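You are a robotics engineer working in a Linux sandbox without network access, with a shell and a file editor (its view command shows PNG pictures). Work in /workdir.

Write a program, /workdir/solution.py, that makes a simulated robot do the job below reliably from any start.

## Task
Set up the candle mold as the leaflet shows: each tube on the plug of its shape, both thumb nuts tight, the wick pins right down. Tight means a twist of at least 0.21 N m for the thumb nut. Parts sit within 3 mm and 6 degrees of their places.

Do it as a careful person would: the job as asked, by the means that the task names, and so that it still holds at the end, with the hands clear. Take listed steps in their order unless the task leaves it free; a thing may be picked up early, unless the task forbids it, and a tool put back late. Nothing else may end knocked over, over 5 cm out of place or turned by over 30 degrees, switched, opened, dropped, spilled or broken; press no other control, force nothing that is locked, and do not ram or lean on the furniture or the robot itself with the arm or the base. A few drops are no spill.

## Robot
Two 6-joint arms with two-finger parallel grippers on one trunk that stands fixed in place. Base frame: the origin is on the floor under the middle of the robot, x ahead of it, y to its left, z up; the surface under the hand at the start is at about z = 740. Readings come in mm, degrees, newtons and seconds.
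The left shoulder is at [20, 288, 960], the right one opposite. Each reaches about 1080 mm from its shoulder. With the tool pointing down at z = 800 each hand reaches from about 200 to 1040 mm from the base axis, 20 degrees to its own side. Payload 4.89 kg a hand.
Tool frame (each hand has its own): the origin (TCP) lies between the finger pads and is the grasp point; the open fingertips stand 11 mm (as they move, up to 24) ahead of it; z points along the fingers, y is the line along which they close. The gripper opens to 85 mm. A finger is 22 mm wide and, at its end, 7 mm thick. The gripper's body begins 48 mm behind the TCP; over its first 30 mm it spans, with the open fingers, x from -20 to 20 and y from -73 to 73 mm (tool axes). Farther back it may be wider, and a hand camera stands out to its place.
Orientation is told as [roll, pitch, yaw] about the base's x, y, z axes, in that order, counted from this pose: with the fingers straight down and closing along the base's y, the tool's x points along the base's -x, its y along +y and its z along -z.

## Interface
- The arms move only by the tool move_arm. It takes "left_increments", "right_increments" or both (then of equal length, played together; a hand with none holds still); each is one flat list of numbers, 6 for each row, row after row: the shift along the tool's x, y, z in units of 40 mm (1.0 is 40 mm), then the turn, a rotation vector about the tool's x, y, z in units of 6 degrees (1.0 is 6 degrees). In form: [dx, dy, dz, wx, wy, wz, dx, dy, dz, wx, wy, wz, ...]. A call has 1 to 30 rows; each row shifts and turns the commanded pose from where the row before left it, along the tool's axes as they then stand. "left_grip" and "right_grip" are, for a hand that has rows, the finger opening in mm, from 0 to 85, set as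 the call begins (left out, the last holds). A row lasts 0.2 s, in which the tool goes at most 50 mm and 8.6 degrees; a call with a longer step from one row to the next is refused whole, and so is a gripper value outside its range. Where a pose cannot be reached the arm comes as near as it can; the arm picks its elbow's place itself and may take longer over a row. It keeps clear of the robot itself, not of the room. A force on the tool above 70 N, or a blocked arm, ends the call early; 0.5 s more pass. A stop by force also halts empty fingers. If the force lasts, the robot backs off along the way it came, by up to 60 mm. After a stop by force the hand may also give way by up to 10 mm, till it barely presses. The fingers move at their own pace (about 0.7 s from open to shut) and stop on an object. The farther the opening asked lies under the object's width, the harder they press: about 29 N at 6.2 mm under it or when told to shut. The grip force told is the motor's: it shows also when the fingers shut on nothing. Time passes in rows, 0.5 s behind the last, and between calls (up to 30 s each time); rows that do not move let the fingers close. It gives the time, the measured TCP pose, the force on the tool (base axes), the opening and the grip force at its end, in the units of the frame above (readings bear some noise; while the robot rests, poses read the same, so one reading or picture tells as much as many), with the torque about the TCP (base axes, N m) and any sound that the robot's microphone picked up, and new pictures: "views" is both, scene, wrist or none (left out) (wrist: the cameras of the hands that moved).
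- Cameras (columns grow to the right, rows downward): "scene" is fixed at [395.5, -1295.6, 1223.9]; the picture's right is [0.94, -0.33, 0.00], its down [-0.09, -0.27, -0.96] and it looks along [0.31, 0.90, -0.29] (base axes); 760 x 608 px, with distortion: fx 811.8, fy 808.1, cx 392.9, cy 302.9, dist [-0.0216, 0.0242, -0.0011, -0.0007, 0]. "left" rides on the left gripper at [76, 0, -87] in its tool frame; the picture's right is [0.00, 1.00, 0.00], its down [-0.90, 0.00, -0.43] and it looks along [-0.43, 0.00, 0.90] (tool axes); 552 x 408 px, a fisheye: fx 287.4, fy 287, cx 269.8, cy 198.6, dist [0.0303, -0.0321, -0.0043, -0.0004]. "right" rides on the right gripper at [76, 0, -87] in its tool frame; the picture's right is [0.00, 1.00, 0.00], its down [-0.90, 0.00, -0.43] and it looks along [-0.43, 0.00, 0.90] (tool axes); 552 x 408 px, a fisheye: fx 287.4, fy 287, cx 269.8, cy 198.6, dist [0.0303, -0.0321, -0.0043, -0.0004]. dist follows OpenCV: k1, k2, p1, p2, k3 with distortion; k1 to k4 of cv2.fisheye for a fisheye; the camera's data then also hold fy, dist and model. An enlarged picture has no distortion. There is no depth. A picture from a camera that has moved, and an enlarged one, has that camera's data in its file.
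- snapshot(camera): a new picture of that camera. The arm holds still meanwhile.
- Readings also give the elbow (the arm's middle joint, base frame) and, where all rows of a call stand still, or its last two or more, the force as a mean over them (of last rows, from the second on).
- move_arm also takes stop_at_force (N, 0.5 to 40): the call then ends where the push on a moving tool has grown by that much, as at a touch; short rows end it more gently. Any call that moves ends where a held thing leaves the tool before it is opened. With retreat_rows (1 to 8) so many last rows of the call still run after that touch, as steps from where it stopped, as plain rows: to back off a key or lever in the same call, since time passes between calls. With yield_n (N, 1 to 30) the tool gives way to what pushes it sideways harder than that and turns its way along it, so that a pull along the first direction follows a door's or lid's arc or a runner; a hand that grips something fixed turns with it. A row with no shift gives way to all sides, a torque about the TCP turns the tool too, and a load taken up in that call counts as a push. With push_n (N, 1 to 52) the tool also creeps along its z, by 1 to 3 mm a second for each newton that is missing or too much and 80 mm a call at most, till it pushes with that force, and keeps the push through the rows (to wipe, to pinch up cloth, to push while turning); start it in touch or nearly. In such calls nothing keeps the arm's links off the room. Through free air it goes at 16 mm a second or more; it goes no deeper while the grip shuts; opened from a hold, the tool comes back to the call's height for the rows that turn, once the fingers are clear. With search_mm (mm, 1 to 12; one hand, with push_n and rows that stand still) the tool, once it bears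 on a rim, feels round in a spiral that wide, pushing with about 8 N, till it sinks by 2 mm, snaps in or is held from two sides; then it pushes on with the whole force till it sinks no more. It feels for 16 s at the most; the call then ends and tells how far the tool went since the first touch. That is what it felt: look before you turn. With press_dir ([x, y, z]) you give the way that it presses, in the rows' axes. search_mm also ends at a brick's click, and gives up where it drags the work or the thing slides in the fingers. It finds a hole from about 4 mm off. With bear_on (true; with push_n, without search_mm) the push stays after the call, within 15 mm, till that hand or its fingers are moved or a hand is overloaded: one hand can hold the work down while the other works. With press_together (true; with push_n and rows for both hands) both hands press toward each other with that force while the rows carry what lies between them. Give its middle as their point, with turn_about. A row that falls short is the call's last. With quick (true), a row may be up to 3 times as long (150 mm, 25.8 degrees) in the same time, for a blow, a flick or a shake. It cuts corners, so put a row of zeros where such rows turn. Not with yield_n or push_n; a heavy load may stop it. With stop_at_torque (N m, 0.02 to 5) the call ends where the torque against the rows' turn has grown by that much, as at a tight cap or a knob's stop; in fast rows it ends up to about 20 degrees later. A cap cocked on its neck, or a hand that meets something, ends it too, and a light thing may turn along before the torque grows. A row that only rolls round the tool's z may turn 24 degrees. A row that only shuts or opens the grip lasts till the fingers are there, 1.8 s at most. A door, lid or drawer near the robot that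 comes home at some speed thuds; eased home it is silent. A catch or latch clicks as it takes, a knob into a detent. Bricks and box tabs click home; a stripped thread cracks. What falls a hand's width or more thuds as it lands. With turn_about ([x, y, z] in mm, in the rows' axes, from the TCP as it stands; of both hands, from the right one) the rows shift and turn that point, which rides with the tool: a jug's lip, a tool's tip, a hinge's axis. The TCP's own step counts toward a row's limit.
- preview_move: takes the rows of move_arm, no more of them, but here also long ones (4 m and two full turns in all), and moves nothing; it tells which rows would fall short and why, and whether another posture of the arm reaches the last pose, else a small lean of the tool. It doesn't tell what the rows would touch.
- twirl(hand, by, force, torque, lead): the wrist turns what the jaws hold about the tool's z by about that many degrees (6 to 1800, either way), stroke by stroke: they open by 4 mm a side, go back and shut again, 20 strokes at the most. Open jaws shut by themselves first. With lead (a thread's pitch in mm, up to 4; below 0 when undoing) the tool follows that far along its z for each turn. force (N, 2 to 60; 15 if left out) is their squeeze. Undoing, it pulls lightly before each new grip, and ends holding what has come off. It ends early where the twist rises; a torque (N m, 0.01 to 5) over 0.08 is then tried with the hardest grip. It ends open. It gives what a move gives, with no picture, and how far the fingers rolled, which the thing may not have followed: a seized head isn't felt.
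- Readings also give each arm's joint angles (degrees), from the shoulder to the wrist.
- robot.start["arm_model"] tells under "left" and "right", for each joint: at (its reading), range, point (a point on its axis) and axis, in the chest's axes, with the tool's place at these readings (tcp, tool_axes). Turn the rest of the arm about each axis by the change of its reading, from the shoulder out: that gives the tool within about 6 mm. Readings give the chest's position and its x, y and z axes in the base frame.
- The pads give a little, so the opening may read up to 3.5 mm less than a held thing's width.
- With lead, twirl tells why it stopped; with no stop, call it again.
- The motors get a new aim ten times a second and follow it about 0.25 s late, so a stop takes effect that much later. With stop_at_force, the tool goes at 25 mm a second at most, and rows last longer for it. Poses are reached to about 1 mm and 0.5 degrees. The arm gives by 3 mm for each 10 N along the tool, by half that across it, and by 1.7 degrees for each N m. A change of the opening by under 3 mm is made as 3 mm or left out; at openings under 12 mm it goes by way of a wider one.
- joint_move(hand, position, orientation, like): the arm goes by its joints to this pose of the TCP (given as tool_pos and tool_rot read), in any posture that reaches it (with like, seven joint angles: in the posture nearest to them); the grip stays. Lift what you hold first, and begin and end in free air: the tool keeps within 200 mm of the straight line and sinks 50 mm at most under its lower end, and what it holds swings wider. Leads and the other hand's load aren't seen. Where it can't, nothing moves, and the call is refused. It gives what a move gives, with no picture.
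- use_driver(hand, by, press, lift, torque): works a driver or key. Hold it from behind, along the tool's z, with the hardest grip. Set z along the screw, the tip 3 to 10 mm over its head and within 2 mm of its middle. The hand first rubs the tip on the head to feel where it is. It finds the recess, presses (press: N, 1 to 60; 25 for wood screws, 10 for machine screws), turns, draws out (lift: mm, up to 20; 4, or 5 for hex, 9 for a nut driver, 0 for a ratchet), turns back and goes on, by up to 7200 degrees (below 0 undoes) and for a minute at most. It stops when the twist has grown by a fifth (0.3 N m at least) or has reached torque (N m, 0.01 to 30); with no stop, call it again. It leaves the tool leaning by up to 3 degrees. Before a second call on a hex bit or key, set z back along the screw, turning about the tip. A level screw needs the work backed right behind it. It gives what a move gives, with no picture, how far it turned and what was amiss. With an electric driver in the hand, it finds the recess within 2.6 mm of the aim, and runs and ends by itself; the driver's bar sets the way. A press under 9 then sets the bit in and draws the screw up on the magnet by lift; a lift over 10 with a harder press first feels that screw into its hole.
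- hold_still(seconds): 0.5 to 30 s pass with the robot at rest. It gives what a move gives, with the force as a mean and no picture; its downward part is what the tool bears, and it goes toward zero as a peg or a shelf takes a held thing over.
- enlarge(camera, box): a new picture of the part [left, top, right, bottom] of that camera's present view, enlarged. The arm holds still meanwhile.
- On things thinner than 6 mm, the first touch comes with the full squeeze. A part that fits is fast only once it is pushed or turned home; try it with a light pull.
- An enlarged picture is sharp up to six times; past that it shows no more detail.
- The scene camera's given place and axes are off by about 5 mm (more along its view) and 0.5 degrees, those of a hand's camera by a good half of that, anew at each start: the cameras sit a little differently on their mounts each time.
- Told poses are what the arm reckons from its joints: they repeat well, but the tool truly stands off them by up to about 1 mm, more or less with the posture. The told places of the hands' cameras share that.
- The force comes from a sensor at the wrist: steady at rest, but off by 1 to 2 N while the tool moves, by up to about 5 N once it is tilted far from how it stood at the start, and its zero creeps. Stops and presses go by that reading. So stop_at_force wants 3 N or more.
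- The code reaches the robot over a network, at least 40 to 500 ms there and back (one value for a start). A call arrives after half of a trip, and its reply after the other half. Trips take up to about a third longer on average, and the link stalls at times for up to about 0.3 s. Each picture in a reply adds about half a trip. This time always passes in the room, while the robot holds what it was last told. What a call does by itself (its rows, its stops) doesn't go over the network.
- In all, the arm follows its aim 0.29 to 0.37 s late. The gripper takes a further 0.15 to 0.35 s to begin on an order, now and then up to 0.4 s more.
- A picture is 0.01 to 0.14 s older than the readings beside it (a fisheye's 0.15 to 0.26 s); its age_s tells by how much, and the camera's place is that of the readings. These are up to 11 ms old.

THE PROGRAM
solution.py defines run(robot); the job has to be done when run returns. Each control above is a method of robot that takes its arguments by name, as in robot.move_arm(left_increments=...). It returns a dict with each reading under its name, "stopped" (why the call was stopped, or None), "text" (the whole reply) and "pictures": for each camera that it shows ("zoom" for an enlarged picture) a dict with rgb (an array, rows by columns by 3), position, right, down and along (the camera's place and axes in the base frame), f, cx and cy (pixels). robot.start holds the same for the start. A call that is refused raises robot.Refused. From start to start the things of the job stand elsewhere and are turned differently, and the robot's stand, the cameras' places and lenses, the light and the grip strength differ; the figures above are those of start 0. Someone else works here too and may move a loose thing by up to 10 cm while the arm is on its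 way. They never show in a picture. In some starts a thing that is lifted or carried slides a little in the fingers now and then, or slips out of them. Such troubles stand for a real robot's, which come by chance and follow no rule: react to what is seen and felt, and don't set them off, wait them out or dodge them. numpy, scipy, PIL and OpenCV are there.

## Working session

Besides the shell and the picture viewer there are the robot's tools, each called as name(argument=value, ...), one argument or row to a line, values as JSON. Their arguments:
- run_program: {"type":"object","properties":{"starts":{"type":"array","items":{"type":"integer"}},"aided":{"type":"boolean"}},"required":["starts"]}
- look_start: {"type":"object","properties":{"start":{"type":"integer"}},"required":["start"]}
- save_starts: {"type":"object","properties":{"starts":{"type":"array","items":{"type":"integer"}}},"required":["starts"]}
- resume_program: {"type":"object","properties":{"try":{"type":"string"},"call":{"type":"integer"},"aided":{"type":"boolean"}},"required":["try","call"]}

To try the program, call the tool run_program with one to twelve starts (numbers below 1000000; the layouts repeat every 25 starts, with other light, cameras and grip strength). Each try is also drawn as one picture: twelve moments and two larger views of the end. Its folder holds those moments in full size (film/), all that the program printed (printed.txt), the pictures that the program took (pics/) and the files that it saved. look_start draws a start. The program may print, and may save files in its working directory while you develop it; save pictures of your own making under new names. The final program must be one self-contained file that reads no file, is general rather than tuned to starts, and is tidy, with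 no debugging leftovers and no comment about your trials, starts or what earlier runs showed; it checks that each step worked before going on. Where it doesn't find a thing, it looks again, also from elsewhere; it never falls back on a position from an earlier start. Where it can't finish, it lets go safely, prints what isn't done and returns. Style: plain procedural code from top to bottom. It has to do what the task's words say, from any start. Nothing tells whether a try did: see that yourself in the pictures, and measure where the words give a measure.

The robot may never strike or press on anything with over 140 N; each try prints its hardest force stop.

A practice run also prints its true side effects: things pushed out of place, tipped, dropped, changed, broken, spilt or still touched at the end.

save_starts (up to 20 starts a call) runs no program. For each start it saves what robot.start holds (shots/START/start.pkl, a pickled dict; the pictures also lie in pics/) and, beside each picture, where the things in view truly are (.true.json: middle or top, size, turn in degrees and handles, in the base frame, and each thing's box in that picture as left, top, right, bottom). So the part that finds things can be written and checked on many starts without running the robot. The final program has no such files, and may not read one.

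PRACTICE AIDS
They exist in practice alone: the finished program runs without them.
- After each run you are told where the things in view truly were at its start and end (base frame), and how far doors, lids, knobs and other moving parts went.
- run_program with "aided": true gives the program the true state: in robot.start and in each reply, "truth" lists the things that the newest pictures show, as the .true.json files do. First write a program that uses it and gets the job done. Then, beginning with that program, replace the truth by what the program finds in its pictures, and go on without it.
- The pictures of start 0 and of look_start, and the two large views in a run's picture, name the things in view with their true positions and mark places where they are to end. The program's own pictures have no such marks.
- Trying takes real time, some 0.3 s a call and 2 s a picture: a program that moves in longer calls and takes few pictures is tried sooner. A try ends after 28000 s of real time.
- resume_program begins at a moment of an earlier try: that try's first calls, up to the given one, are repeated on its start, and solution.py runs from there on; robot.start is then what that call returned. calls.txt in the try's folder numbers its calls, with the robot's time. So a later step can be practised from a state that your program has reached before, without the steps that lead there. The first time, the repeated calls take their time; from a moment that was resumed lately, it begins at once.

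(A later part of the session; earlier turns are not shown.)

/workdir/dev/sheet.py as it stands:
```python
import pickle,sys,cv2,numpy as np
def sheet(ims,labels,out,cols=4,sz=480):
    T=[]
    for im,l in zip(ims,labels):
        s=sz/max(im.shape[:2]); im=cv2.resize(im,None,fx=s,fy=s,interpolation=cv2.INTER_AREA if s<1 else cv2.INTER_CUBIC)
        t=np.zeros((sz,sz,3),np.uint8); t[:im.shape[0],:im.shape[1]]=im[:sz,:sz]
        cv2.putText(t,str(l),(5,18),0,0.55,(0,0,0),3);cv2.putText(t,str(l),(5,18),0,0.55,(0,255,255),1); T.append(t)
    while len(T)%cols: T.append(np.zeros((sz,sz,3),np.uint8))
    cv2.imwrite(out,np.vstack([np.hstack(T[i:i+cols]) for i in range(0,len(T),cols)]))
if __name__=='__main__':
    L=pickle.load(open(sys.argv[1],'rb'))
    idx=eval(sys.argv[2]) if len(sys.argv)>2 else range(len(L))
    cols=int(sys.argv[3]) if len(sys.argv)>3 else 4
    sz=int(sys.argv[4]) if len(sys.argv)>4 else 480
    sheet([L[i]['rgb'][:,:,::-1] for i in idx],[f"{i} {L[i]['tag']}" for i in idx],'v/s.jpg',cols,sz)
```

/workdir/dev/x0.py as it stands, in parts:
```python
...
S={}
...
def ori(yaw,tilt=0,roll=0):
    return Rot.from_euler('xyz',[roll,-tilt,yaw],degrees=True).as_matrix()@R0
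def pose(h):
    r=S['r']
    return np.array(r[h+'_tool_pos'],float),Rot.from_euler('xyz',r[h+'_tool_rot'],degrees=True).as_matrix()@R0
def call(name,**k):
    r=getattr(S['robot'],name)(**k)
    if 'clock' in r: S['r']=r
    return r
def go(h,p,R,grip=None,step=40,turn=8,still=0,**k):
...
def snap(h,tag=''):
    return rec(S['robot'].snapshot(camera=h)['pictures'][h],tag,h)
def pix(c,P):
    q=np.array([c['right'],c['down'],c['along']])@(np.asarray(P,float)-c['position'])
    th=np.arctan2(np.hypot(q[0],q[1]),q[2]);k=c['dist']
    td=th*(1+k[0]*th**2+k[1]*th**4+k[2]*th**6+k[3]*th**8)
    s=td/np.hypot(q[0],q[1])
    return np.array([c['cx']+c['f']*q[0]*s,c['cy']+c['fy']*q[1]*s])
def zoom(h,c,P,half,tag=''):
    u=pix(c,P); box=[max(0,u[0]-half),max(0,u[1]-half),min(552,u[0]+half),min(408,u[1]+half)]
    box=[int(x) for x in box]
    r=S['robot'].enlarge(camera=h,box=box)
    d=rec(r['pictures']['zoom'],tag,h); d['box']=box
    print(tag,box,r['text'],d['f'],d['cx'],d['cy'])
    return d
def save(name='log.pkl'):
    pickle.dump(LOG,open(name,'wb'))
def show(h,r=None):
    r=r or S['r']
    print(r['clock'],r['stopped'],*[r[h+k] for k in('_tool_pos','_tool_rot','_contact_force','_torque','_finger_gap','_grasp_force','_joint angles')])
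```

run_program(
  starts=[13,14,15,16,17,18,19,20,21,22,23,24],
)

```text
start 13: the program ran to its end; ended at 21 s after 14 calls; force stops 0; side effects: none; picture: runs/007_start13/film.png
truly, at the start (base frame, mm): mold base middle [684.0, -66.0, 805.0], turned 149.0 degrees; mold seal middle [860.0, -370.0, 762.0], turned -171.0 degrees; round mold tube middle [738.0, 218.0, 777.0], turned 179.0 degrees; hexagonal mold tube middle [850.0, 125.0, 777.0], turned 0.0 degrees; square mold tube middle [896.0, 230.0, 777.0], turned -78.0 degrees; clamp bar middle [811.0, -520.0, 746.0], turned 2.0 degrees; wick pin middle [969.0, -173.0, 802.0], turned -113.0 degrees; wick pin middle [946.0, -220.0, 802.0], turned -113.0 degrees; wick pin middle [929.0, -265.0, 802.0], turned -113.0 degrees; thumb nut middle [653.0, -245.0, 748.0], turned 32.0 degrees; thumb nut middle [784.0, -266.0, 748.0], turned -179.0 degrees; parts rest middle [874.0, -400.0, 747.0], turned 1.0 degrees
truly, at the end (base frame, mm): mold base middle [684.0, -66.0, 805.0], turned 149.0 degrees; mold seal middle [860.0, -370.0, 762.0], turned -171.0 degrees; round mold tube middle [738.0, 218.0, 777.0], turned 179.0 degrees; hexagonal mold tube middle [850.0, 125.0, 777.0], turned 0.0 degrees; square mold tube middle [896.0, 230.0, 777.0], turned -78.0 degrees; clamp bar middle [811.0, -520.0, 746.0], turned 2.0 degrees; wick pin middle [969.0, -173.0, 802.0], turned -113.0 degrees; wick pin middle [946.0, -220.0, 802.0], turned -113.0 degrees; wick pin middle [929.0, -265.0, 802.0], turned -113.0 degrees; thumb nut middle [653.0, -245.0, 748.0], turned 32.0 degrees; thumb nut middle [784.0, -266.0, 748.0], turned -179.0 degrees; mold leaflet middle [1092.0, 109.0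, 873.0], turned -96.0 degrees

start 14: the program ran to its end; ended at 21 s after 14 calls; force stops 0; side effects: none; picture: runs/007_start14/film.png
truly, at the start (base frame, mm): mold base middle [681.0, 103.0, 805.0], turned 90.0 degrees; mold seal middle [702.0, -156.0, 748.0], turned -167.0 degrees; round mold tube middle [901.0, 249.0, 777.0], turned -131.0 degrees; hexagonal mold tube middle [814.0, 152.0, 777.0], turned 65.0 degrees; square mold tube middle [948.0, 135.0, 777.0], turned -165.0 degrees; clamp bar middle [782.0, -386.0, 760.0], turned 167.0 degrees; wick pin middle [913.0, -124.0, 802.0], turned -87.0 degrees; wick pin middle [913.0, -175.0, 802.0], turned -87.0 degrees; wick pin middle [918.0, -224.0, 802.0], turned -87.0 degrees; thumb nut middle [769.0, -249.0, 748.0], turned -91.0 degrees; thumb nut middle [833.0, -246.0, 748.0], turned -97.0 degrees; parts rest middle [813.0, -371.0, 747.0], turned 18.0 degrees
truly, at the end (base frame, mm): mold base middle [681.0, 103.0, 805.0], turned 90.0 degrees; mold seal middle [702.0, -156.0, 748.0], turned -167.0 degrees; round mold tube middle [901.0, 249.0, 777.0], turned -131.0 degrees; hexagonal mold tube middle [814.0, 152.0, 777.0], turned 65.0 degrees; square mold tube middle [948.0, 135.0, 777.0], turned -165.0 degrees; clamp bar middle [782.0, -386.0, 760.0], turned 167.0 degrees; wick pin middle [913.0, -124.0, 802.0], turned -87.0 degrees; wick pin middle [913.0, -175.0, 802.0], turned -87.0 degrees; wick pin middle [918.0, -224.0, 802.0], turned -87.0 degrees; thumb nut middle [769.0, -249.0, 748.0], turned -91.0 degrees; thumb nut middle [833.0, -246.0, 748.0], turned -97.0 degrees; mold leaflet middle [1102.0, 147.0, 873.0], turned -91.0 degrees

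start 15: the program ran to its end; ended at 21 s after 14 calls; force stops 0; side effects: none; picture: runs/007_start15/film.png
truly, at the start (base frame, mm): mold base middle [799.0, -15.0, 805.0], turned -6.0 degrees; mold seal middle [924.0, -380.0, 762.0], turned -6.0 degrees; round mold tube middle [805.0, 234.0, 777.0], turned -96.0 degrees; hexagonal mold tube middle [724.0, 149.0, 777.0], turned -71.0 degrees; square mold tube middle [884.0, 127.0, 777.0], turned -166.0 degrees; clamp bar middle [812.0, -493.0, 746.0], turned 14.0 degrees; wick pin middle [931.0, -160.0, 802.0], turned -109.0 degrees; wick pin middle [913.0, -208.0, 802.0], turned -109.0 degrees; wick pin middle [899.0, -255.0, 802.0], turned -109.0 degrees; thumb nut middle [706.0, -197.0, 748.0], turned 143.0 degrees; thumb nut middle [785.0, -168.0, 748.0], turned 6.0 degrees; parts rest middle [873.0, -403.0, 747.0], turned 2.0 degrees; pin block middle [914.0, -209.0, 758.0], turned -109.0 degrees
truly, at the end (base frame, mm): mold base middle [799.0, -15.0, 805.0], turned -6.0 degrees; mold seal middle [924.0, -380.0, 762.0], turned -6.0 degrees; round mold tube middle [805.0, 234.0, 777.0], turned -96.0 degrees; hexagonal mold tube middle [724.0, 149.0, 777.0], turned -71.0 degrees; square mold tube middle [884.0, 127.0, 777.0], turned -166.0 degrees; clamp bar middle [812.0, -493.0, 746.0], turned 14.0 degrees; wick pin middle [931.0, -160.0, 802.0], turned -109.0 degrees; wick pin middle [913.0, -208.0, 802.0], turned -109.0 degrees; wick pin middle [899.0, -255.0, 802.0], turned -109.0 degrees; thumb nut middle [706.0, -197.0, 748.0], turned 143.0 degrees; thumb nut middle [785.0, -168.0, 748.0], turned 6.0 degrees; mold leaflet middle [1108.0, 72.0, 873.0], turned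 -88.0 degrees

start 16: the program ran to its end; ended at 25 s after 14 calls; force stops 0; side effects: none; picture: runs/007_start16/film.png
truly, at the start (base frame, mm): mold base middle [696.0, -73.0, 805.0], turned 179.0 degrees; mold seal middle [738.0, -226.0, 748.0], turned 167.0 degrees; round mold tube middle [922.0, 229.0, 777.0], turned 20.0 degrees; hexagonal mold tube middle [801.0, 134.0, 777.0], turned 151.0 degrees; square mold tube middle [937.0, 123.0, 777.0], turned -169.0 degrees; clamp bar middle [858.0, -537.0, 760.0], turned 13.0 degrees; wick pin middle [927.0, -215.0, 802.0], turned -75.0 degrees; wick pin middle [938.0, -265.0, 802.0], turned -75.0 degrees; wick pin middle [953.0, -312.0, 802.0], turned -75.0 degrees; thumb nut middle [716.0, -319.0, 748.0], turned 100.0 degrees; thumb nut middle [814.0, -325.0, 748.0], turned 101.0 degrees; parts rest middle [848.0, -494.0, 747.0], turned 13.0 degrees; pin block middle [940.0, -265.0, 758.0], turned -75.0 degrees
truly, at the end (base frame, mm): mold base middle [696.0, -73.0, 805.0], turned 179.0 degrees; mold seal middle [738.0, -226.0, 748.0], turned 167.0 degrees; round mold tube middle [922.0, 229.0, 777.0], turned 20.0 degrees; hexagonal mold tube middle [801.0, 134.0, 777.0], turned 151.0 degrees; square mold tube middle [937.0, 123.0, 777.0], turned -169.0 degrees; clamp bar middle [858.0, -537.0, 760.0], turned 13.0 degrees; wick pin middle [927.0, -215.0, 802.0], turned -75.0 degrees; wick pin middle [938.0, -265.0, 802.0], turned -75.0 degrees; wick pin middle [953.0, -312.0, 802.0], turned -75.0 degrees; thumb nut middle [716.0, -319.0, 748.0], turned 100.0 degrees; thumb nut middle [814.0, -325.0, 748.0], turned 101.0 degrees; mold leaflet middle [1100.0, 57.0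, 873.0], turned -90.0 degrees

start 17: the program ran to its end; ended at 24 s after 14 calls; force stops 0; side effects: none; picture: runs/007_start17/film.png
truly, at the start (base frame, mm): mold base middle [686.0, -100.0, 805.0], turned -64.0 degrees; mold seal middle [854.0, -398.0, 762.0], turned 5.0 degrees; round mold tube middle [851.0, 268.0, 777.0], turned -88.0 degrees; hexagonal mold tube middle [911.0, 118.0, 777.0], turned -65.0 degrees; square mold tube middle [873.0, 6.0, 777.0], turned -13.0 degrees; clamp bar middle [838.0, -526.0, 754.0], turned -150.0 degrees; wick pin middle [940.0, -155.0, 802.0], turned -91.0 degrees; wick pin middle [937.0, -206.0, 802.0], turned -91.0 degrees; wick pin middle [937.0, -255.0, 802.0], turned -91.0 degrees; thumb nut middle [742.0, -307.0, 748.0], turned 114.0 degrees; thumb nut middle [821.0, -295.0, 748.0], turned -127.0 degrees; parts rest middle [857.0, -430.0, 747.0], turned 5.0 degrees; pin block middle [938.0, -206.0, 758.0], turned -91.0 degrees
truly, at the end (base frame, mm): mold base middle [686.0, -100.0, 805.0], turned -64.0 degrees; mold seal middle [854.0, -398.0, 762.0], turned 5.0 degrees; round mold tube middle [851.0, 268.0, 777.0], turned -88.0 degrees; hexagonal mold tube middle [911.0, 118.0, 777.0], turned -65.0 degrees; square mold tube middle [873.0, 6.0, 777.0], turned -13.0 degrees; clamp bar middle [838.0, -526.0, 754.0], turned -150.0 degrees; wick pin middle [940.0, -155.0, 802.0], turned -91.0 degrees; wick pin middle [937.0, -206.0, 802.0], turned -91.0 degrees; wick pin middle [937.0, -255.0, 802.0], turned -91.0 degrees; thumb nut middle [742.0, -307.0, 748.0], turned 114.0 degrees; thumb nut middle [821.0, -295.0, 748.0], turned -127.0 degrees; mold leaflet middle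 [1103.0, 28.0, 873.0], turned -89.0 degrees

start 18: the program ran to its end; ended at 24 s after 14 calls; force stops 0; side effects: none; picture: runs/007_start18/film.png
truly, at the start (base frame, mm): mold base middle [687.0, -102.0, 805.0], turned -165.0 degrees; mold seal middle [672.0, -373.0, 757.0], turned 17.0 degrees; round mold tube middle [768.0, 211.0, 777.0], turned 5.0 degrees; hexagonal mold tube middle [687.0, 72.0, 777.0], turned 131.0 degrees; square mold tube middle [797.0, 83.0, 777.0], turned 20.0 degrees; clamp bar middle [787.0, -504.0, 746.0], turned -180.0 degrees; wick pin middle [905.0, -169.0, 802.0], turned -88.0 degrees; wick pin middle [904.0, -221.0, 802.0], turned -88.0 degrees; wick pin middle [908.0, -269.0, 802.0], turned -88.0 degrees; thumb nut middle [745.0, -300.0, 748.0], turned -87.0 degrees; thumb nut middle [790.0, -248.0, 748.0], turned -63.0 degrees; parts rest middle [846.0, -416.0, 747.0], turned 3.0 degrees
truly, at the end (base frame, mm): mold base middle [687.0, -102.0, 805.0], turned -165.0 degrees; mold seal middle [672.0, -373.0, 757.0], turned 17.0 degrees; round mold tube middle [768.0, 211.0, 777.0], turned 5.0 degrees; hexagonal mold tube middle [687.0, 72.0, 777.0], turned 131.0 degrees; square mold tube middle [797.0, 83.0, 777.0], turned 20.0 degrees; clamp bar middle [787.0, -504.0, 746.0], turned -180.0 degrees; wick pin middle [905.0, -169.0, 802.0], turned -88.0 degrees; wick pin middle [904.0, -221.0, 802.0], turned -88.0 degrees; wick pin middle [908.0, -269.0, 802.0], turned -88.0 degrees; thumb nut middle [745.0, -300.0, 748.0], turned -87.0 degrees; thumb nut middle [790.0, -248.0, 748.0], turned -63.0 degrees; mold leaflet middle [1066.0, 11.0, 873.0], turned -91.0 degrees

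start 19: the program ran to its end; ended at 23 s after 14 calls; force stops 0; side effects: none; picture: runs/007_start19/film.png
truly, at the start (base frame, mm): mold base middle [642.0, -23.0, 805.0], turned -96.0 degrees; mold seal middle [774.0, -335.0, 762.0], turned -173.0 degrees; round mold tube middle [860.0, 265.0, 777.0], turned -124.0 degrees; hexagonal mold tube middle [764.0, 209.0, 777.0], turned 105.0 degrees; square mold tube middle [868.0, 177.0, 777.0], turned 63.0 degrees; clamp bar middle [759.0, -417.0, 760.0], turned 8.0 degrees; wick pin middle [789.0, 8.0, 802.0], turned -83.0 degrees; wick pin middle [793.0, -43.0, 802.0], turned -83.0 degrees; wick pin middle [801.0, -92.0, 802.0], turned -83.0 degrees; thumb nut middle [637.0, -214.0, 748.0], turned -109.0 degrees; thumb nut middle [791.0, -207.0, 748.0], turned -65.0 degrees; parts rest middle [780.0, -395.0, 747.0], turned 4.0 degrees; pin block middle [794.0, -43.0, 758.0], turned -83.0 degrees
truly, at the end (base frame, mm): mold base middle [642.0, -23.0, 805.0], turned -96.0 degrees; mold seal middle [774.0, -335.0, 762.0], turned -173.0 degrees; round mold tube middle [860.0, 265.0, 777.0], turned -124.0 degrees; hexagonal mold tube middle [764.0, 209.0, 777.0], turned 105.0 degrees; square mold tube middle [868.0, 177.0, 777.0], turned 63.0 degrees; clamp bar middle [759.0, -417.0, 760.0], turned 8.0 degrees; wick pin middle [789.0, 8.0, 802.0], turned -83.0 degrees; wick pin middle [793.0, -43.0, 802.0], turned -83.0 degrees; wick pin middle [801.0, -92.0, 802.0], turned -83.0 degrees; thumb nut middle [637.0, -214.0, 748.0], turned -109.0 degrees; thumb nut middle [791.0, -207.0, 748.0], turned -65.0 degrees; mold leaflet middle [1097.0, 73.0, 873.0], turned -93.0 degrees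; pin block middle [794.0, -43.0, 758.0], turned -83.0 degrees

start 20: the program ran to its end; ended at 27 s after 14 calls; force stops 0; side effects: none; picture: runs/007_start20/film.png
truly, at the start (base frame, mm): mold base middle [770.0, -127.0, 805.0], turned -78.0 degrees; mold seal middle [819.0, -432.0, 760.0], turned -175.0 degrees; round mold tube middle [700.0, 231.0, 777.0], turned 30.0 degrees; hexagonal mold tube middle [676.0, 75.0, 777.0], turned 11.0 degrees; square mold tube middle [829.0, 112.0, 777.0], turned 138.0 degrees; clamp bar middle [942.0, -525.0, 760.0], turned 4.0 degrees; wick pin middle [925.0, -225.0, 802.0], turned -90.0 degrees; wick pin middle [922.0, -277.0, 802.0], turned -90.0 degrees; wick pin middle [924.0, -325.0, 802.0], turned -90.0 degrees; thumb nut middle [794.0, -390.0, 748.0], turned -159.0 degrees; thumb nut middle [707.0, -342.0, 748.0], turned -111.0 degrees; pin block middle [924.0, -277.0, 758.0], turned -90.0 degrees; parts rest middle [939.0, -480.0, 747.0], turned 4.0 degrees
truly, at the end (base frame, mm): mold base middle [770.0, -127.0, 805.0], turned -78.0 degrees; mold seal middle [819.0, -432.0, 760.0], turned -175.0 degrees; round mold tube middle [700.0, 231.0, 777.0], turned 30.0 degrees; hexagonal mold tube middle [676.0, 75.0, 777.0], turned 11.0 degrees; square mold tube middle [829.0, 112.0, 777.0], turned 138.0 degrees; clamp bar middle [942.0, -525.0, 760.0], turned 4.0 degrees; wick pin middle [925.0, -225.0, 802.0], turned -90.0 degrees; wick pin middle [922.0, -277.0, 802.0], turned -90.0 degrees; wick pin middle [924.0, -325.0, 802.0], turned -90.0 degrees; thumb nut middle [794.0, -390.0, 748.0], turned -159.0 degrees; thumb nut middle [707.0, -342.0, 748.0], turned -111.0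 degrees; mold leaflet middle [1093.0, -70.0, 873.0], turned -84.0 degrees

start 21: the program ran to its end; ended at 23 s after 14 calls; force stops 0; side effects: none; picture: runs/007_start21/film.png
truly, at the start (base frame, mm): mold base middle [664.0, -44.0, 805.0], turned -151.0 degrees; mold seal middle [941.0, -279.0, 762.0], turned -8.0 degrees; round mold tube middle [892.0, 312.0, 777.0], turned 47.0 degrees; hexagonal mold tube middle [712.0, 161.0, 777.0], turned -54.0 degrees; square mold tube middle [839.0, 168.0, 777.0], turned -99.0 degrees; clamp bar middle [753.0, -458.0, 746.0], turned -43.0 degrees; wick pin middle [874.0, -14.0, 802.0], turned -87.0 degrees; wick pin middle [875.0, -65.0, 802.0], turned -87.0 degrees; wick pin middle [879.0, -114.0, 802.0], turned -87.0 degrees; thumb nut middle [641.0, -212.0, 748.0], turned 7.0 degrees; thumb nut middle [858.0, -179.0, 748.0], turned -164.0 degrees
truly, at the end (base frame, mm): mold base middle [664.0, -44.0, 805.0], turned -151.0 degrees; mold seal middle [941.0, -279.0, 762.0], turned -8.0 degrees; round mold tube middle [892.0, 312.0, 777.0], turned 47.0 degrees; hexagonal mold tube middle [712.0, 161.0, 777.0], turned -54.0 degrees; square mold tube middle [839.0, 168.0, 777.0], turned -99.0 degrees; clamp bar middle [753.0, -458.0, 746.0], turned -43.0 degrees; wick pin middle [874.0, -14.0, 802.0], turned -87.0 degrees; wick pin middle [875.0, -65.0, 802.0], turned -87.0 degrees; wick pin middle [879.0, -114.0, 802.0], turned -87.0 degrees; thumb nut middle [641.0, -212.0, 748.0], turned 7.0 degrees; thumb nut middle [858.0, -179.0, 748.0], turned -164.0 degrees; mold leaflet middle [1074.0, 203.0, 873.0], turned -88.0 degrees; pin block middle [876.0, -65.0, 758.0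], turned -87.0 degrees

start 22: the program ran to its end; ended at 24 s after 14 calls; force stops 0; side effects: none; picture: runs/007_start22/film.png
truly, at the start (base frame, mm): mold base middle [702.0, -151.0, 805.0], turned 11.0 degrees; mold seal middle [746.0, -460.0, 762.0], turned 18.0 degrees; round mold tube middle [776.0, 293.0, 777.0], turned -77.0 degrees; hexagonal mold tube middle [913.0, -36.0, 777.0], turned 13.0 degrees; square mold tube middle [910.0, 179.0, 777.0], turned 157.0 degrees; clamp bar middle [751.0, -593.0, 753.0], turned -140.0 degrees; wick pin middle [952.0, -236.0, 802.0], turned -99.0 degrees; wick pin middle [942.0, -286.0, 802.0], turned -99.0 degrees; wick pin middle [936.0, -334.0, 802.0], turned -99.0 degrees; thumb nut middle [721.0, -342.0, 748.0], turned 30.0 degrees; thumb nut middle [715.0, -278.0, 748.0], turned -89.0 degrees; parts rest middle [756.0, -490.0, 747.0], turned 18.0 degrees
truly, at the end (base frame, mm): mold base middle [702.0, -151.0, 805.0], turned 11.0 degrees; mold seal middle [746.0, -460.0, 762.0], turned 18.0 degrees; round mold tube middle [776.0, 293.0, 777.0], turned -77.0 degrees; hexagonal mold tube middle [913.0, -36.0, 777.0], turned 13.0 degrees; square mold tube middle [910.0, 179.0, 777.0], turned 157.0 degrees; clamp bar middle [751.0, -593.0, 753.0], turned -140.0 degrees; wick pin middle [952.0, -236.0, 802.0], turned -99.0 degrees; wick pin middle [942.0, -286.0, 802.0], turned -99.0 degrees; wick pin middle [936.0, -334.0, 802.0], turned -99.0 degrees; thumb nut middle [721.0, -342.0, 748.0], turned 30.0 degrees; thumb nut middle [715.0, -278.0, 748.0], turned -89.0 degrees; mold leaflet middle [1103.0, -10.0, 873.0], turned -91.0 degrees

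start 23: the program ran to its end; ended at 21 s after 14 calls; force stops 0; side effects: none; picture: runs/007_start23/film.png
truly, at the start (base frame, mm): mold base middle [663.0, 40.0, 805.0], turned 88.0 degrees; mold seal middle [697.0, -227.0, 759.0], turned 150.0 degrees; round mold tube middle [675.0, 310.0, 777.0], turned -110.0 degrees; hexagonal mold tube middle [829.0, 110.0, 777.0], turned 81.0 degrees; square mold tube middle [932.0, 171.0, 777.0], turned -59.0 degrees; clamp bar middle [751.0, -523.0, 746.0], turned -106.0 degrees; wick pin middle [888.0, -32.0, 802.0], turned -72.0 degrees; wick pin middle [902.0, -81.0, 802.0], turned -72.0 degrees; wick pin middle [919.0, -127.0, 802.0], turned -72.0 degrees; thumb nut middle [738.0, -193.0, 748.0], turned -104.0 degrees; thumb nut middle [820.0, -213.0, 748.0], turned -104.0 degrees; parts rest middle [802.0, -332.0, 747.0], turned -14.0 degrees
truly, at the end (base frame, mm): mold base middle [663.0, 40.0, 805.0], turned 88.0 degrees; mold seal middle [697.0, -227.0, 759.0], turned 150.0 degrees; round mold tube middle [675.0, 310.0, 777.0], turned -110.0 degrees; hexagonal mold tube middle [829.0, 110.0, 777.0], turned 81.0 degrees; square mold tube middle [932.0, 171.0, 777.0], turned -59.0 degrees; clamp bar middle [751.0, -523.0, 746.0], turned -106.0 degrees; wick pin middle [888.0, -32.0, 802.0], turned -72.0 degrees; wick pin middle [902.0, -81.0, 802.0], turned -72.0 degrees; wick pin middle [919.0, -127.0, 802.0], turned -72.0 degrees; thumb nut middle [738.0, -193.0, 748.0], turned -104.0 degrees; thumb nut middle [820.0, -213.0, 748.0], turned -104.0 degrees; mold leaflet middle [1105.0, 113.0, 873.0], turned -88.0 degrees; pin block middle [903.0, -81.0, 758.0], turned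 -72.0 degrees

start 24: the program ran to its end; ended at 22 s after 14 calls; force stops 0; side effects: none; picture: runs/007_start24/film.png
truly, at the start (base frame, mm): mold base middle [691.0, 21.0, 805.0], turned -178.0 degrees; mold seal middle [820.0, -544.0, 748.0], turned -2.0 degrees; round mold tube middle [784.0, 148.0, 777.0], turned 162.0 degrees; hexagonal mold tube middle [694.0, 141.0, 777.0], turned -87.0 degrees; square mold tube middle [946.0, 227.0, 777.0], turned 14.0 degrees; clamp bar middle [848.0, -422.0, 760.0], turned -159.0 degrees; wick pin middle [880.0, -115.0, 802.0], turned -80.0 degrees; wick pin middle [887.0, -166.0, 802.0], turned -80.0 degrees; wick pin middle [897.0, -214.0, 802.0], turned -80.0 degrees; thumb nut middle [709.0, -233.0, 748.0], turned -164.0 degrees; thumb nut middle [813.0, -271.0, 748.0], turned -29.0 degrees
truly, at the end (base frame, mm): mold base middle [691.0, 21.0, 805.0], turned -178.0 degrees; mold seal middle [820.0, -544.0, 748.0], turned -2.0 degrees; round mold tube middle [784.0, 148.0, 777.0], turned 162.0 degrees; hexagonal mold tube middle [694.0, 141.0, 777.0], turned -87.0 degrees; square mold tube middle [946.0, 227.0, 777.0], turned 14.0 degrees; clamp bar middle [848.0, -422.0, 760.0], turned -159.0 degrees; wick pin middle [880.0, -115.0, 802.0], turned -80.0 degrees; wick pin middle [887.0, -166.0, 802.0], turned -80.0 degrees; wick pin middle [897.0, -214.0, 802.0], turned -80.0 degrees; thumb nut middle [709.0, -233.0, 748.0], turned -164.0 degrees; thumb nut middle [813.0, -271.0, 748.0], turned -29.0 degrees; mold leaflet middle [1099.0, 102.0, 873.0], turned -91.0 degrees; pin block middle [888.0, -166.0, 758.0], turned -80.0 degrees
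```

```bash
cd /workdir; python3 dev/sheet.py runs/007_start20/log.pkl "range(6)" 3 552; cp v/s.jpg v/s1.jpg; python3 dev/sheet.py runs/006_start4/log.pkl "range(6)" 3 552; python3 -c "
import cv2,numpy as np
a=cv2.imread('v/s.jpg');b=cv2.imread('v/s1.jpg')
cv2.imwrite('v/s.jpg',np.vstack([a[:408],a[552:960],b[:408],b[552:960]]))"
```

```text
(no output)
```

View /workdir/v/s.jpg

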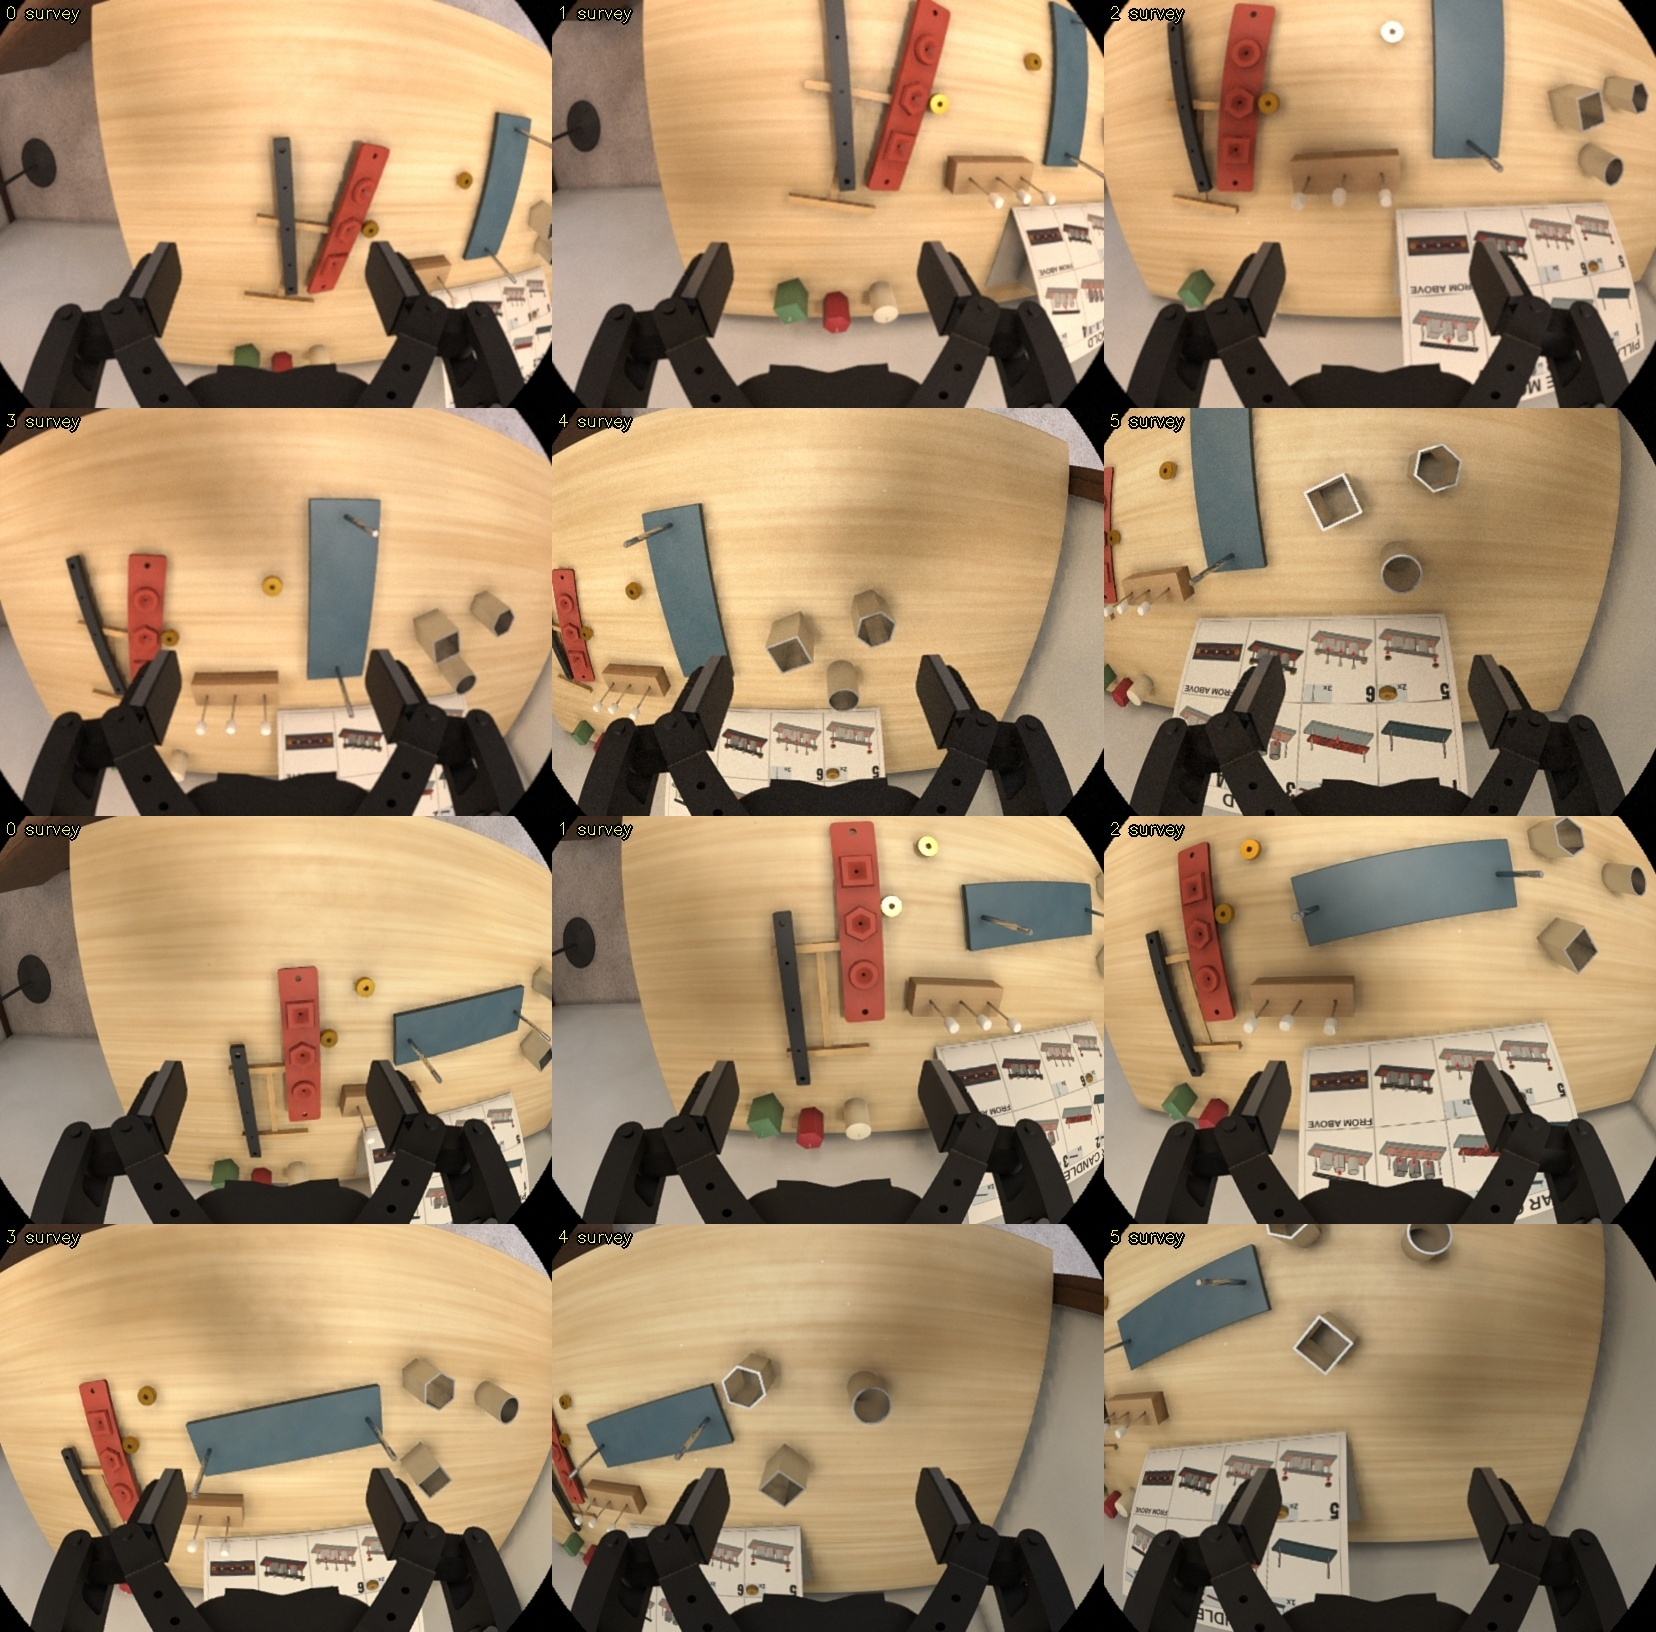

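```bash
cd /workdir; grep -h -o '"name": "mold leaflet"[^}]*' shots/*/pics/*.true.json | head -2; cat dev/x0.py > solution.py; cat >> solution.py <<'E'
def run(robot):
    S['robot']=robot;S['r']=robot.start
    go('left',[400,480,1080],ori(0))
    h='right'
    def rows(rs,**k):
        r=call('move_arm',right_increments=[float(x) for a in rs for x in a],**k);show(h);return r
    Z=[0]*6
    go(h,[560,-300,900],ori(0));show(h)
    for i in range(3): rows([Z]*2)
    call('hold_still',seconds=1);show(h)
    print('small steps')
    for d in (.2,.2,.2,-.2,-.2,-.2,.5,-.5): rows([[d/40,d/40,0,0,0,d/12],Z])
    for g in (85,50,30,15):
        go(h,*pose(h),grip=g,still=6)
        c=snap(h,'F%d'%g);p,R=pose(h)
        if g>40:
            for s in(-1,1): zoom(h,c,p+R@[0,s*(g/2+3),5],55,'tip%d'%g)
        else: zoom(h,c,p+R@[0,0,10],70,'tip%d'%g)
    for yaw in(-120,0,120):
        go(h,[763,-60,990],ori(yaw),grip=85,still=4);show(h)
        c=snap(h,'baseF')
        for x in(-110,110):
            P=np.array([763,-26,790])+x*np.array([.19,-.98,0])
            if 0<pix(c,P)[1]<380: zoom(h,c,P,95,'baseZ')
    go(h,[560,-300,900],ori(0));
    go(h,[560,-300,775],ori(0),still=3);show(h)
    print('touch')
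    r=rows([[0,0,2/40,0,0,0]]*20,stop_at_force=4);print(r['text'][:300])
    rows([Z]*3)
    rows([[0,0,-10/40,0,0,0],Z,Z])
    r=rows([[0,0,.6/40,0,0,0]]*30,stop_at_force=4)
    rows([Z]*3)
    rows([[0,0,-10/40,0,0,0],Z,Z])
    r=rows([[0,0,20/40,0,0,0]],stop_at_force=4)
    rows([Z]*3)
    r=rows([Z]*10,push_n=10);print(r['text'][:300])
    rows([Z]*3)
    rows([[0,0,-30/40,0,0,0],Z,Z])
    save()
E
```

```text
(no output)
```

run_program(
  starts=[0],
)

```text
start 0: the program ran to its end; ended at 79 s after 53 calls; force stops 0; side effects: none; picture: runs/008_start0/film.png
truly, at the start (base frame, mm): mold base middle [763.0, -26.0, 805.0], turned -79.0 degrees; mold seal middle [802.0, -381.0, 762.0], turned -4.0 degrees; round mold tube middle [939.0, 239.0, 777.0], turned -18.0 degrees; hexagonal mold tube middle [778.0, 198.0, 777.0], turned -79.0 degrees; square mold tube middle [944.0, 67.0, 777.0], turned 3.0 degrees; clamp bar middle [826.0, -479.0, 760.0], turned 174.0 degrees; wick pin middle [903.0, -157.0, 802.0], turned -67.0 degrees; wick pin middle [921.0, -206.0, 802.0], turned -67.0 degrees; wick pin middle [942.0, -250.0, 802.0], turned -67.0 degrees; thumb nut middle [705.0, -246.0, 748.0], turned -55.0 degrees; thumb nut middle [802.0, -221.0, 748.0], turned -92.0 degrees; parts rest middle [800.0, -413.0, 747.0], turned -4.0 degrees
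truly, at the end (base frame, mm): mold base middle [763.0, -26.0, 805.0], turned -79.0 degrees; mold seal middle [802.0, -381.0, 762.0], turned -4.0 degrees; round mold tube middle [939.0, 239.0, 777.0], turned -18.0 degrees; hexagonal mold tube middle [778.0, 198.0, 777.0], turned -79.0 degrees; square mold tube middle [944.0, 67.0, 777.0], turned 3.0 degrees; clamp bar middle [826.0, -479.0, 760.0], turned 174.0 degrees; wick pin middle [903.0, -157.0, 802.0], turned -67.0 degrees; wick pin middle [921.0, -206.0, 802.0], turned -67.0 degrees; wick pin middle [942.0, -250.0, 802.0], turned -67.0 degrees; thumb nut middle [705.0, -246.0, 748.0], turned -55.0 degrees; thumb nut middle [802.0, -221.0, 748.0], turned -92.0 degrees; parts rest middle [800.0, -413.0, 747.0], turned -4.0 degrees; pin block middle [923.0, -205.0, 758.0], turned -67.0 degrees
 lies on the row's line, as far along as the tool got [559.9, -299.5, 751.2] [0.2, 0.1, -0.1] [0.2, 0.4, 1.6] [-0.05, 0.03, 0.0] 84.8 0.1 [-1.7, 28.4, 0.0, 121.8, 150.2, 89.8, -1.6]
clock: 59.2
left_tool_pos: [399.5, 480.0, 1079.7]
left_tool_rot: [0.1, 0.0, -0.1]
left_contact_force: [0.2, 0.4, 0.3]
left_torque: [-0.06, 0.02, -0.01]
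left_finger_gap: 85.3
left_grasp_force: 0.1
left_joint angles: [-32.8, -24.1, 0.0, 117.9, 93.8, 90.1, -32.9]
left_elbow: [-82.1, 319.9, 1347.8]
righ
60.7 None [559.9, -299.5, 751.2] [0.3, 0.1, 0.0] [-0.2, 0.6, 1.3] [-0.06, -0.03, 0.01] 84.8 0.1 [-1.7, 28.4, 0.0, 121.8, 150.2, 89.7, -1.6]
62.1 None [559.9, -299.5, 760.7] [0.3, 0.1, 0.0] [0.1, -0.3, -0.5] [0.04, 0.02, 0.0] 84.8 0.1 [-1.7, 27.1, 0.0, 121.7, 148.7, 89.7, -1.7]
67.0 stopped in row 21 (right hand): the force on the tool changed by as much as was asked; the commanded pose now lies on the row's line, as far along as the tool got [559.7, -299.5, 751.2] [0.2, 0.1, 0.0] [0.2, 0.7, 2.2] [-0.03, 0.01, 0.03] 84.8 0.0 [-1.7, 28.4, 0.0, 121.9, 150.2, 89.8, -1.6]
68.5 None [559.7, -299.6, 751.2] [0.2, 0.1, 0.0] [-0.1, 0.5, 1.9] [-0.02, -0.03, 0.03] 84.8 0.1 [-1.7, 28.4, 0.0, 121.9, 150.2, 89.8, -1.7]
69.9 None [559.6, -299.8, 761.2] [0.3, 0.1, 0.0] [0.3, -0.2, 0.0] [0.02, 0.0, -0.02] 84.8 0.1 [-1.7, 27.0, 0.0, 121.8, 148.6, 89.7, -1.7]
71.5 stopped in row 1 (right hand): the force on the tool changed by as much as was asked; the commanded pose now lies on the row's line, as far along as the tool got [559.9, -299.7, 751.0] [0.2, 0.1, -0.1] [-0.2, 1.0, 2.0] [-0.09, -0.06, 0.0] 85.3 0.5 [-1.7, 28.4, 0.0, 121.9, 150.2, 89.8, -1.6]
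72.9 None [559.9, -299.8, 751.1] [0.2, 0.1, 0.0] [-0.2, 0.7, 1.7] [-0.06, -0.07, 0.0] 84.8 0.5 [-1.7, 28.4, 0.0, 121.9, 150.2, 89.8, -1.7]
75.8 None [559.9, -300.0, 750.6] [0.1, 0.0, -0.1] [-3.1, 0.4, 11.4] [-0.14, -0.09, 0.02] 85.7 1.7 [-1.7, 28.5, 0.0, 121.9, 150.4, 89.9, -1.6]
clock: 75.8
left_tool_pos: [399.3, 480.1, 1079.8]
left_tool_rot: [0.1, 0.0, -0.1]
left_contact_force: [0.7, 0.5, 0.1]
left_mean force: [0.75, 0.44, -0.11]
left_torque: [-0.07, 0.1, 0.01]
left_finger_gap: 85.3
left_grasp_force: 0.1
left_joint angles: [-32.8, -24.1, 0.0, 117.9, 93.8, 90.1, -32.9]
left
77.2 None [559.9, -300.0, 750.6] [0.1, 0.0, -0.1] [-2.7, 0.1, 10.9] [-0.09, -0.04, -0.01] 85.7 1.4 [-1.7, 28.5, 0.0, 121.9, 150.4, 89.9, -1.6]
78.7 None [559.4, -299.9, 777.5] [0.1, 0.0, -0.1] [-0.2, 0.1, -0.2] [-0.03, -0.04, -0.01] 84.8 0.1 [-1.7, 24.8, 0.0, 121.5, 146.3, 89.9, -1.6]
```

```bash
cd /workdir; grep -v times runs/008_start0/printed.txt | cut -c1-120 | head -36;  python3 dev/sheet.py runs/008_start0/log.pkl "[1,2,4,5,7,9]" 3 552
```

```text
4.4 None [559.6, -300.0, 900.1] [0.1, 0.0, 0.0] [-0.1, 0.1, -0.2] [-0.02, -0.01, 0.02] 85.3 0.0 [-1.6, 11.1, 0.0, 115.7,
5.7 None [559.3, -300.0, 900.1] [0.0, 0.0, 0.0] [0.2, 0.1, 0.5] [-0.03, 0.03, 0.02] 85.3 0.1 [-1.6, 11.1, 0.0, 115.7, 12
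6.9 None [559.3, -300.0, 900.1] [0.0, 0.0, 0.0] [-0.1, 0.1, 0.4] [-0.02, -0.01, 0.02] 85.3 0.0 [-1.6, 11.1, 0.0, 115.7, 
8.2 None [559.3, -300.0, 900.1] [0.0, 0.0, 0.0] [0.3, 0.1, 0.1] [-0.02, 0.05, 0.02] 85.3 0.0 [-1.6, 11.1, 0.0, 115.7, 12
9.8 None [559.3, -300.0, 900.1] [0.0, 0.0, 0.0] [0.1, 0.2, 0.2] [-0.03, 0.01, 0.01] 85.3 0.0 [-1.6, 11.1, 0.0, 115.7, 12
small steps
11.1 None [559.3, -300.0, 900.1] [0.0, 0.0, 0.0] [0.1, 0.3, 0.4] [-0.04, 0.01, 0.02] 85.3 0.0 [-1.6, 11.1, 0.0, 115.7, 1
12.4 None [559.3, -300.0, 900.1] [0.0, 0.0, 0.0] [-0.4, 0.3, 0.4] [-0.05, -0.06, 0.02] 85.3 0.0 [-1.6, 11.1, 0.0, 115.7,
13.6 None [559.3, -300.0, 900.1] [0.0, 0.0, 0.0] [0.0, 0.1, 0.3] [-0.01, -0.01, 0.01] 85.3 0.0 [-1.6, 11.1, 0.0, 115.7, 
14.8 None [559.3, -300.0, 900.1] [0.0, 0.0, 0.0] [-0.1, 0.2, 0.5] [-0.04, -0.02, 0.01] 85.3 0.0 [-1.6, 11.1, 0.0, 115.7,
16.1 None [559.3, -300.0, 900.1] [0.0, 0.0, 0.0] [0.0, 0.5, 0.4] [-0.07, -0.01, 0.02] 85.3 0.2 [-1.6, 11.1, 0.0, 115.7, 
17.3 None [559.3, -300.0, 900.1] [0.0, 0.0, 0.0] [0.0, 0.2, 0.0] [-0.04, 0.0, 0.01] 85.3 0.0 [-1.6, 11.1, 0.0, 115.7, 12
18.6 None [559.3, -300.0, 900.1] [0.0, 0.0, 0.0] [0.0, 0.3, 0.1] [-0.05, 0.0, 0.02] 85.3 0.1 [-1.6, 11.1, 0.0, 115.7, 12
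19.8 None [559.3, -300.0, 900.1] [0.0, 0.0, 0.0] [-0.1, -0.1, 0.2] [0.01, -0.01, 0.02] 85.3 0.1 [-1.6, 11.1, 0.0, 115.7,
37.8 None [763.3, -60.4, 990.0] [-0.1, -0.1, -119.8] [-0.5, -0.4, 0.1] [0.05, -0.09, -0.01] 84.8 0.0 [17.3, 42.8, 0.0, 5
43.2 None [763.3, -60.5, 989.9] [0.0, -0.1, -0.1] [-0.3, -0.3, 0.1] [0.04, -0.06, 0.0] 84.8 0.0 [17.3, 42.7, 0.0, 53.3, 
48.8 None [763.3, -60.5, 989.9] [0.1, -0.2, 119.8] [0.1, -0.1, 0.3] [0.0, -0.01, 0.0] 84.8 0.1 [17.3, 42.8, 0.0, 53.0, 9
55.7 None [559.6, -299.3, 775.3] [0.3, 0.1, 0.0] [0.4, -0.3, 0.6] [0.04, 0.03, 0.02] 84.8 0.2 [-1.7, 25.1, 0.0, 121.5, 1
touch
59.2 stopped in row 14 (right hand): the force on the tool changed by as much as was asked; the commanded pose now lies 
clock: 59.2
left_tool_pos: [399.5, 480.0, 1079.7]
left_tool_rot: [0.1, 0.0, -0.1]
left_contact_force: [0.2, 0.4, 0.3]
left_torque: [-0.06, 0.02, -0.01]
left_finger_gap: 85.3
left_grasp_force: 0.1
left_joint angles: [-32.8, -24.1, 0.0, 117.9, 93.8, 90.1, -32.9]
left_elbow: [-82.1, 319.9, 1347.8]
righ
60.7 None [559.9, -299.5, 751.2] [0.3, 0.1, 0.0] [-0.2, 0.6, 1.3] [-0.06, -0.03, 0.01] 84.8 0.1 [-1.7, 28.4, 0.0, 121.8,
62.1 None [559.9, -299.5, 760.7] [0.3, 0.1, 0.0] [0.1, -0.3, -0.5] [0.04, 0.02, 0.0] 84.8 0.1 [-1.7, 27.1, 0.0, 121.7, 1
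67.0 stopped in row 21 (right hand): the force on the tool changed by as much as was asked; the commanded pose now lies 
68.5 None [559.7, -299.6, 751.2] [0.2, 0.1, 0.0] [-0.1, 0.5, 1.9] [-0.02, -0.03, 0.03] 84.8 0.1 [-1.7, 28.4, 0.0, 121.9,
69.9 None [559.6, -299.8, 761.2] [0.3, 0.1, 0.0] [0.3, -0.2, 0.0] [0.02, 0.0, -0.02] 84.8 0.1 [-1.7, 27.0, 0.0, 121.8, 1
71.5 stopped in row 1 (right hand): the force on the tool changed by as much as was asked; the commanded pose now lies o
```

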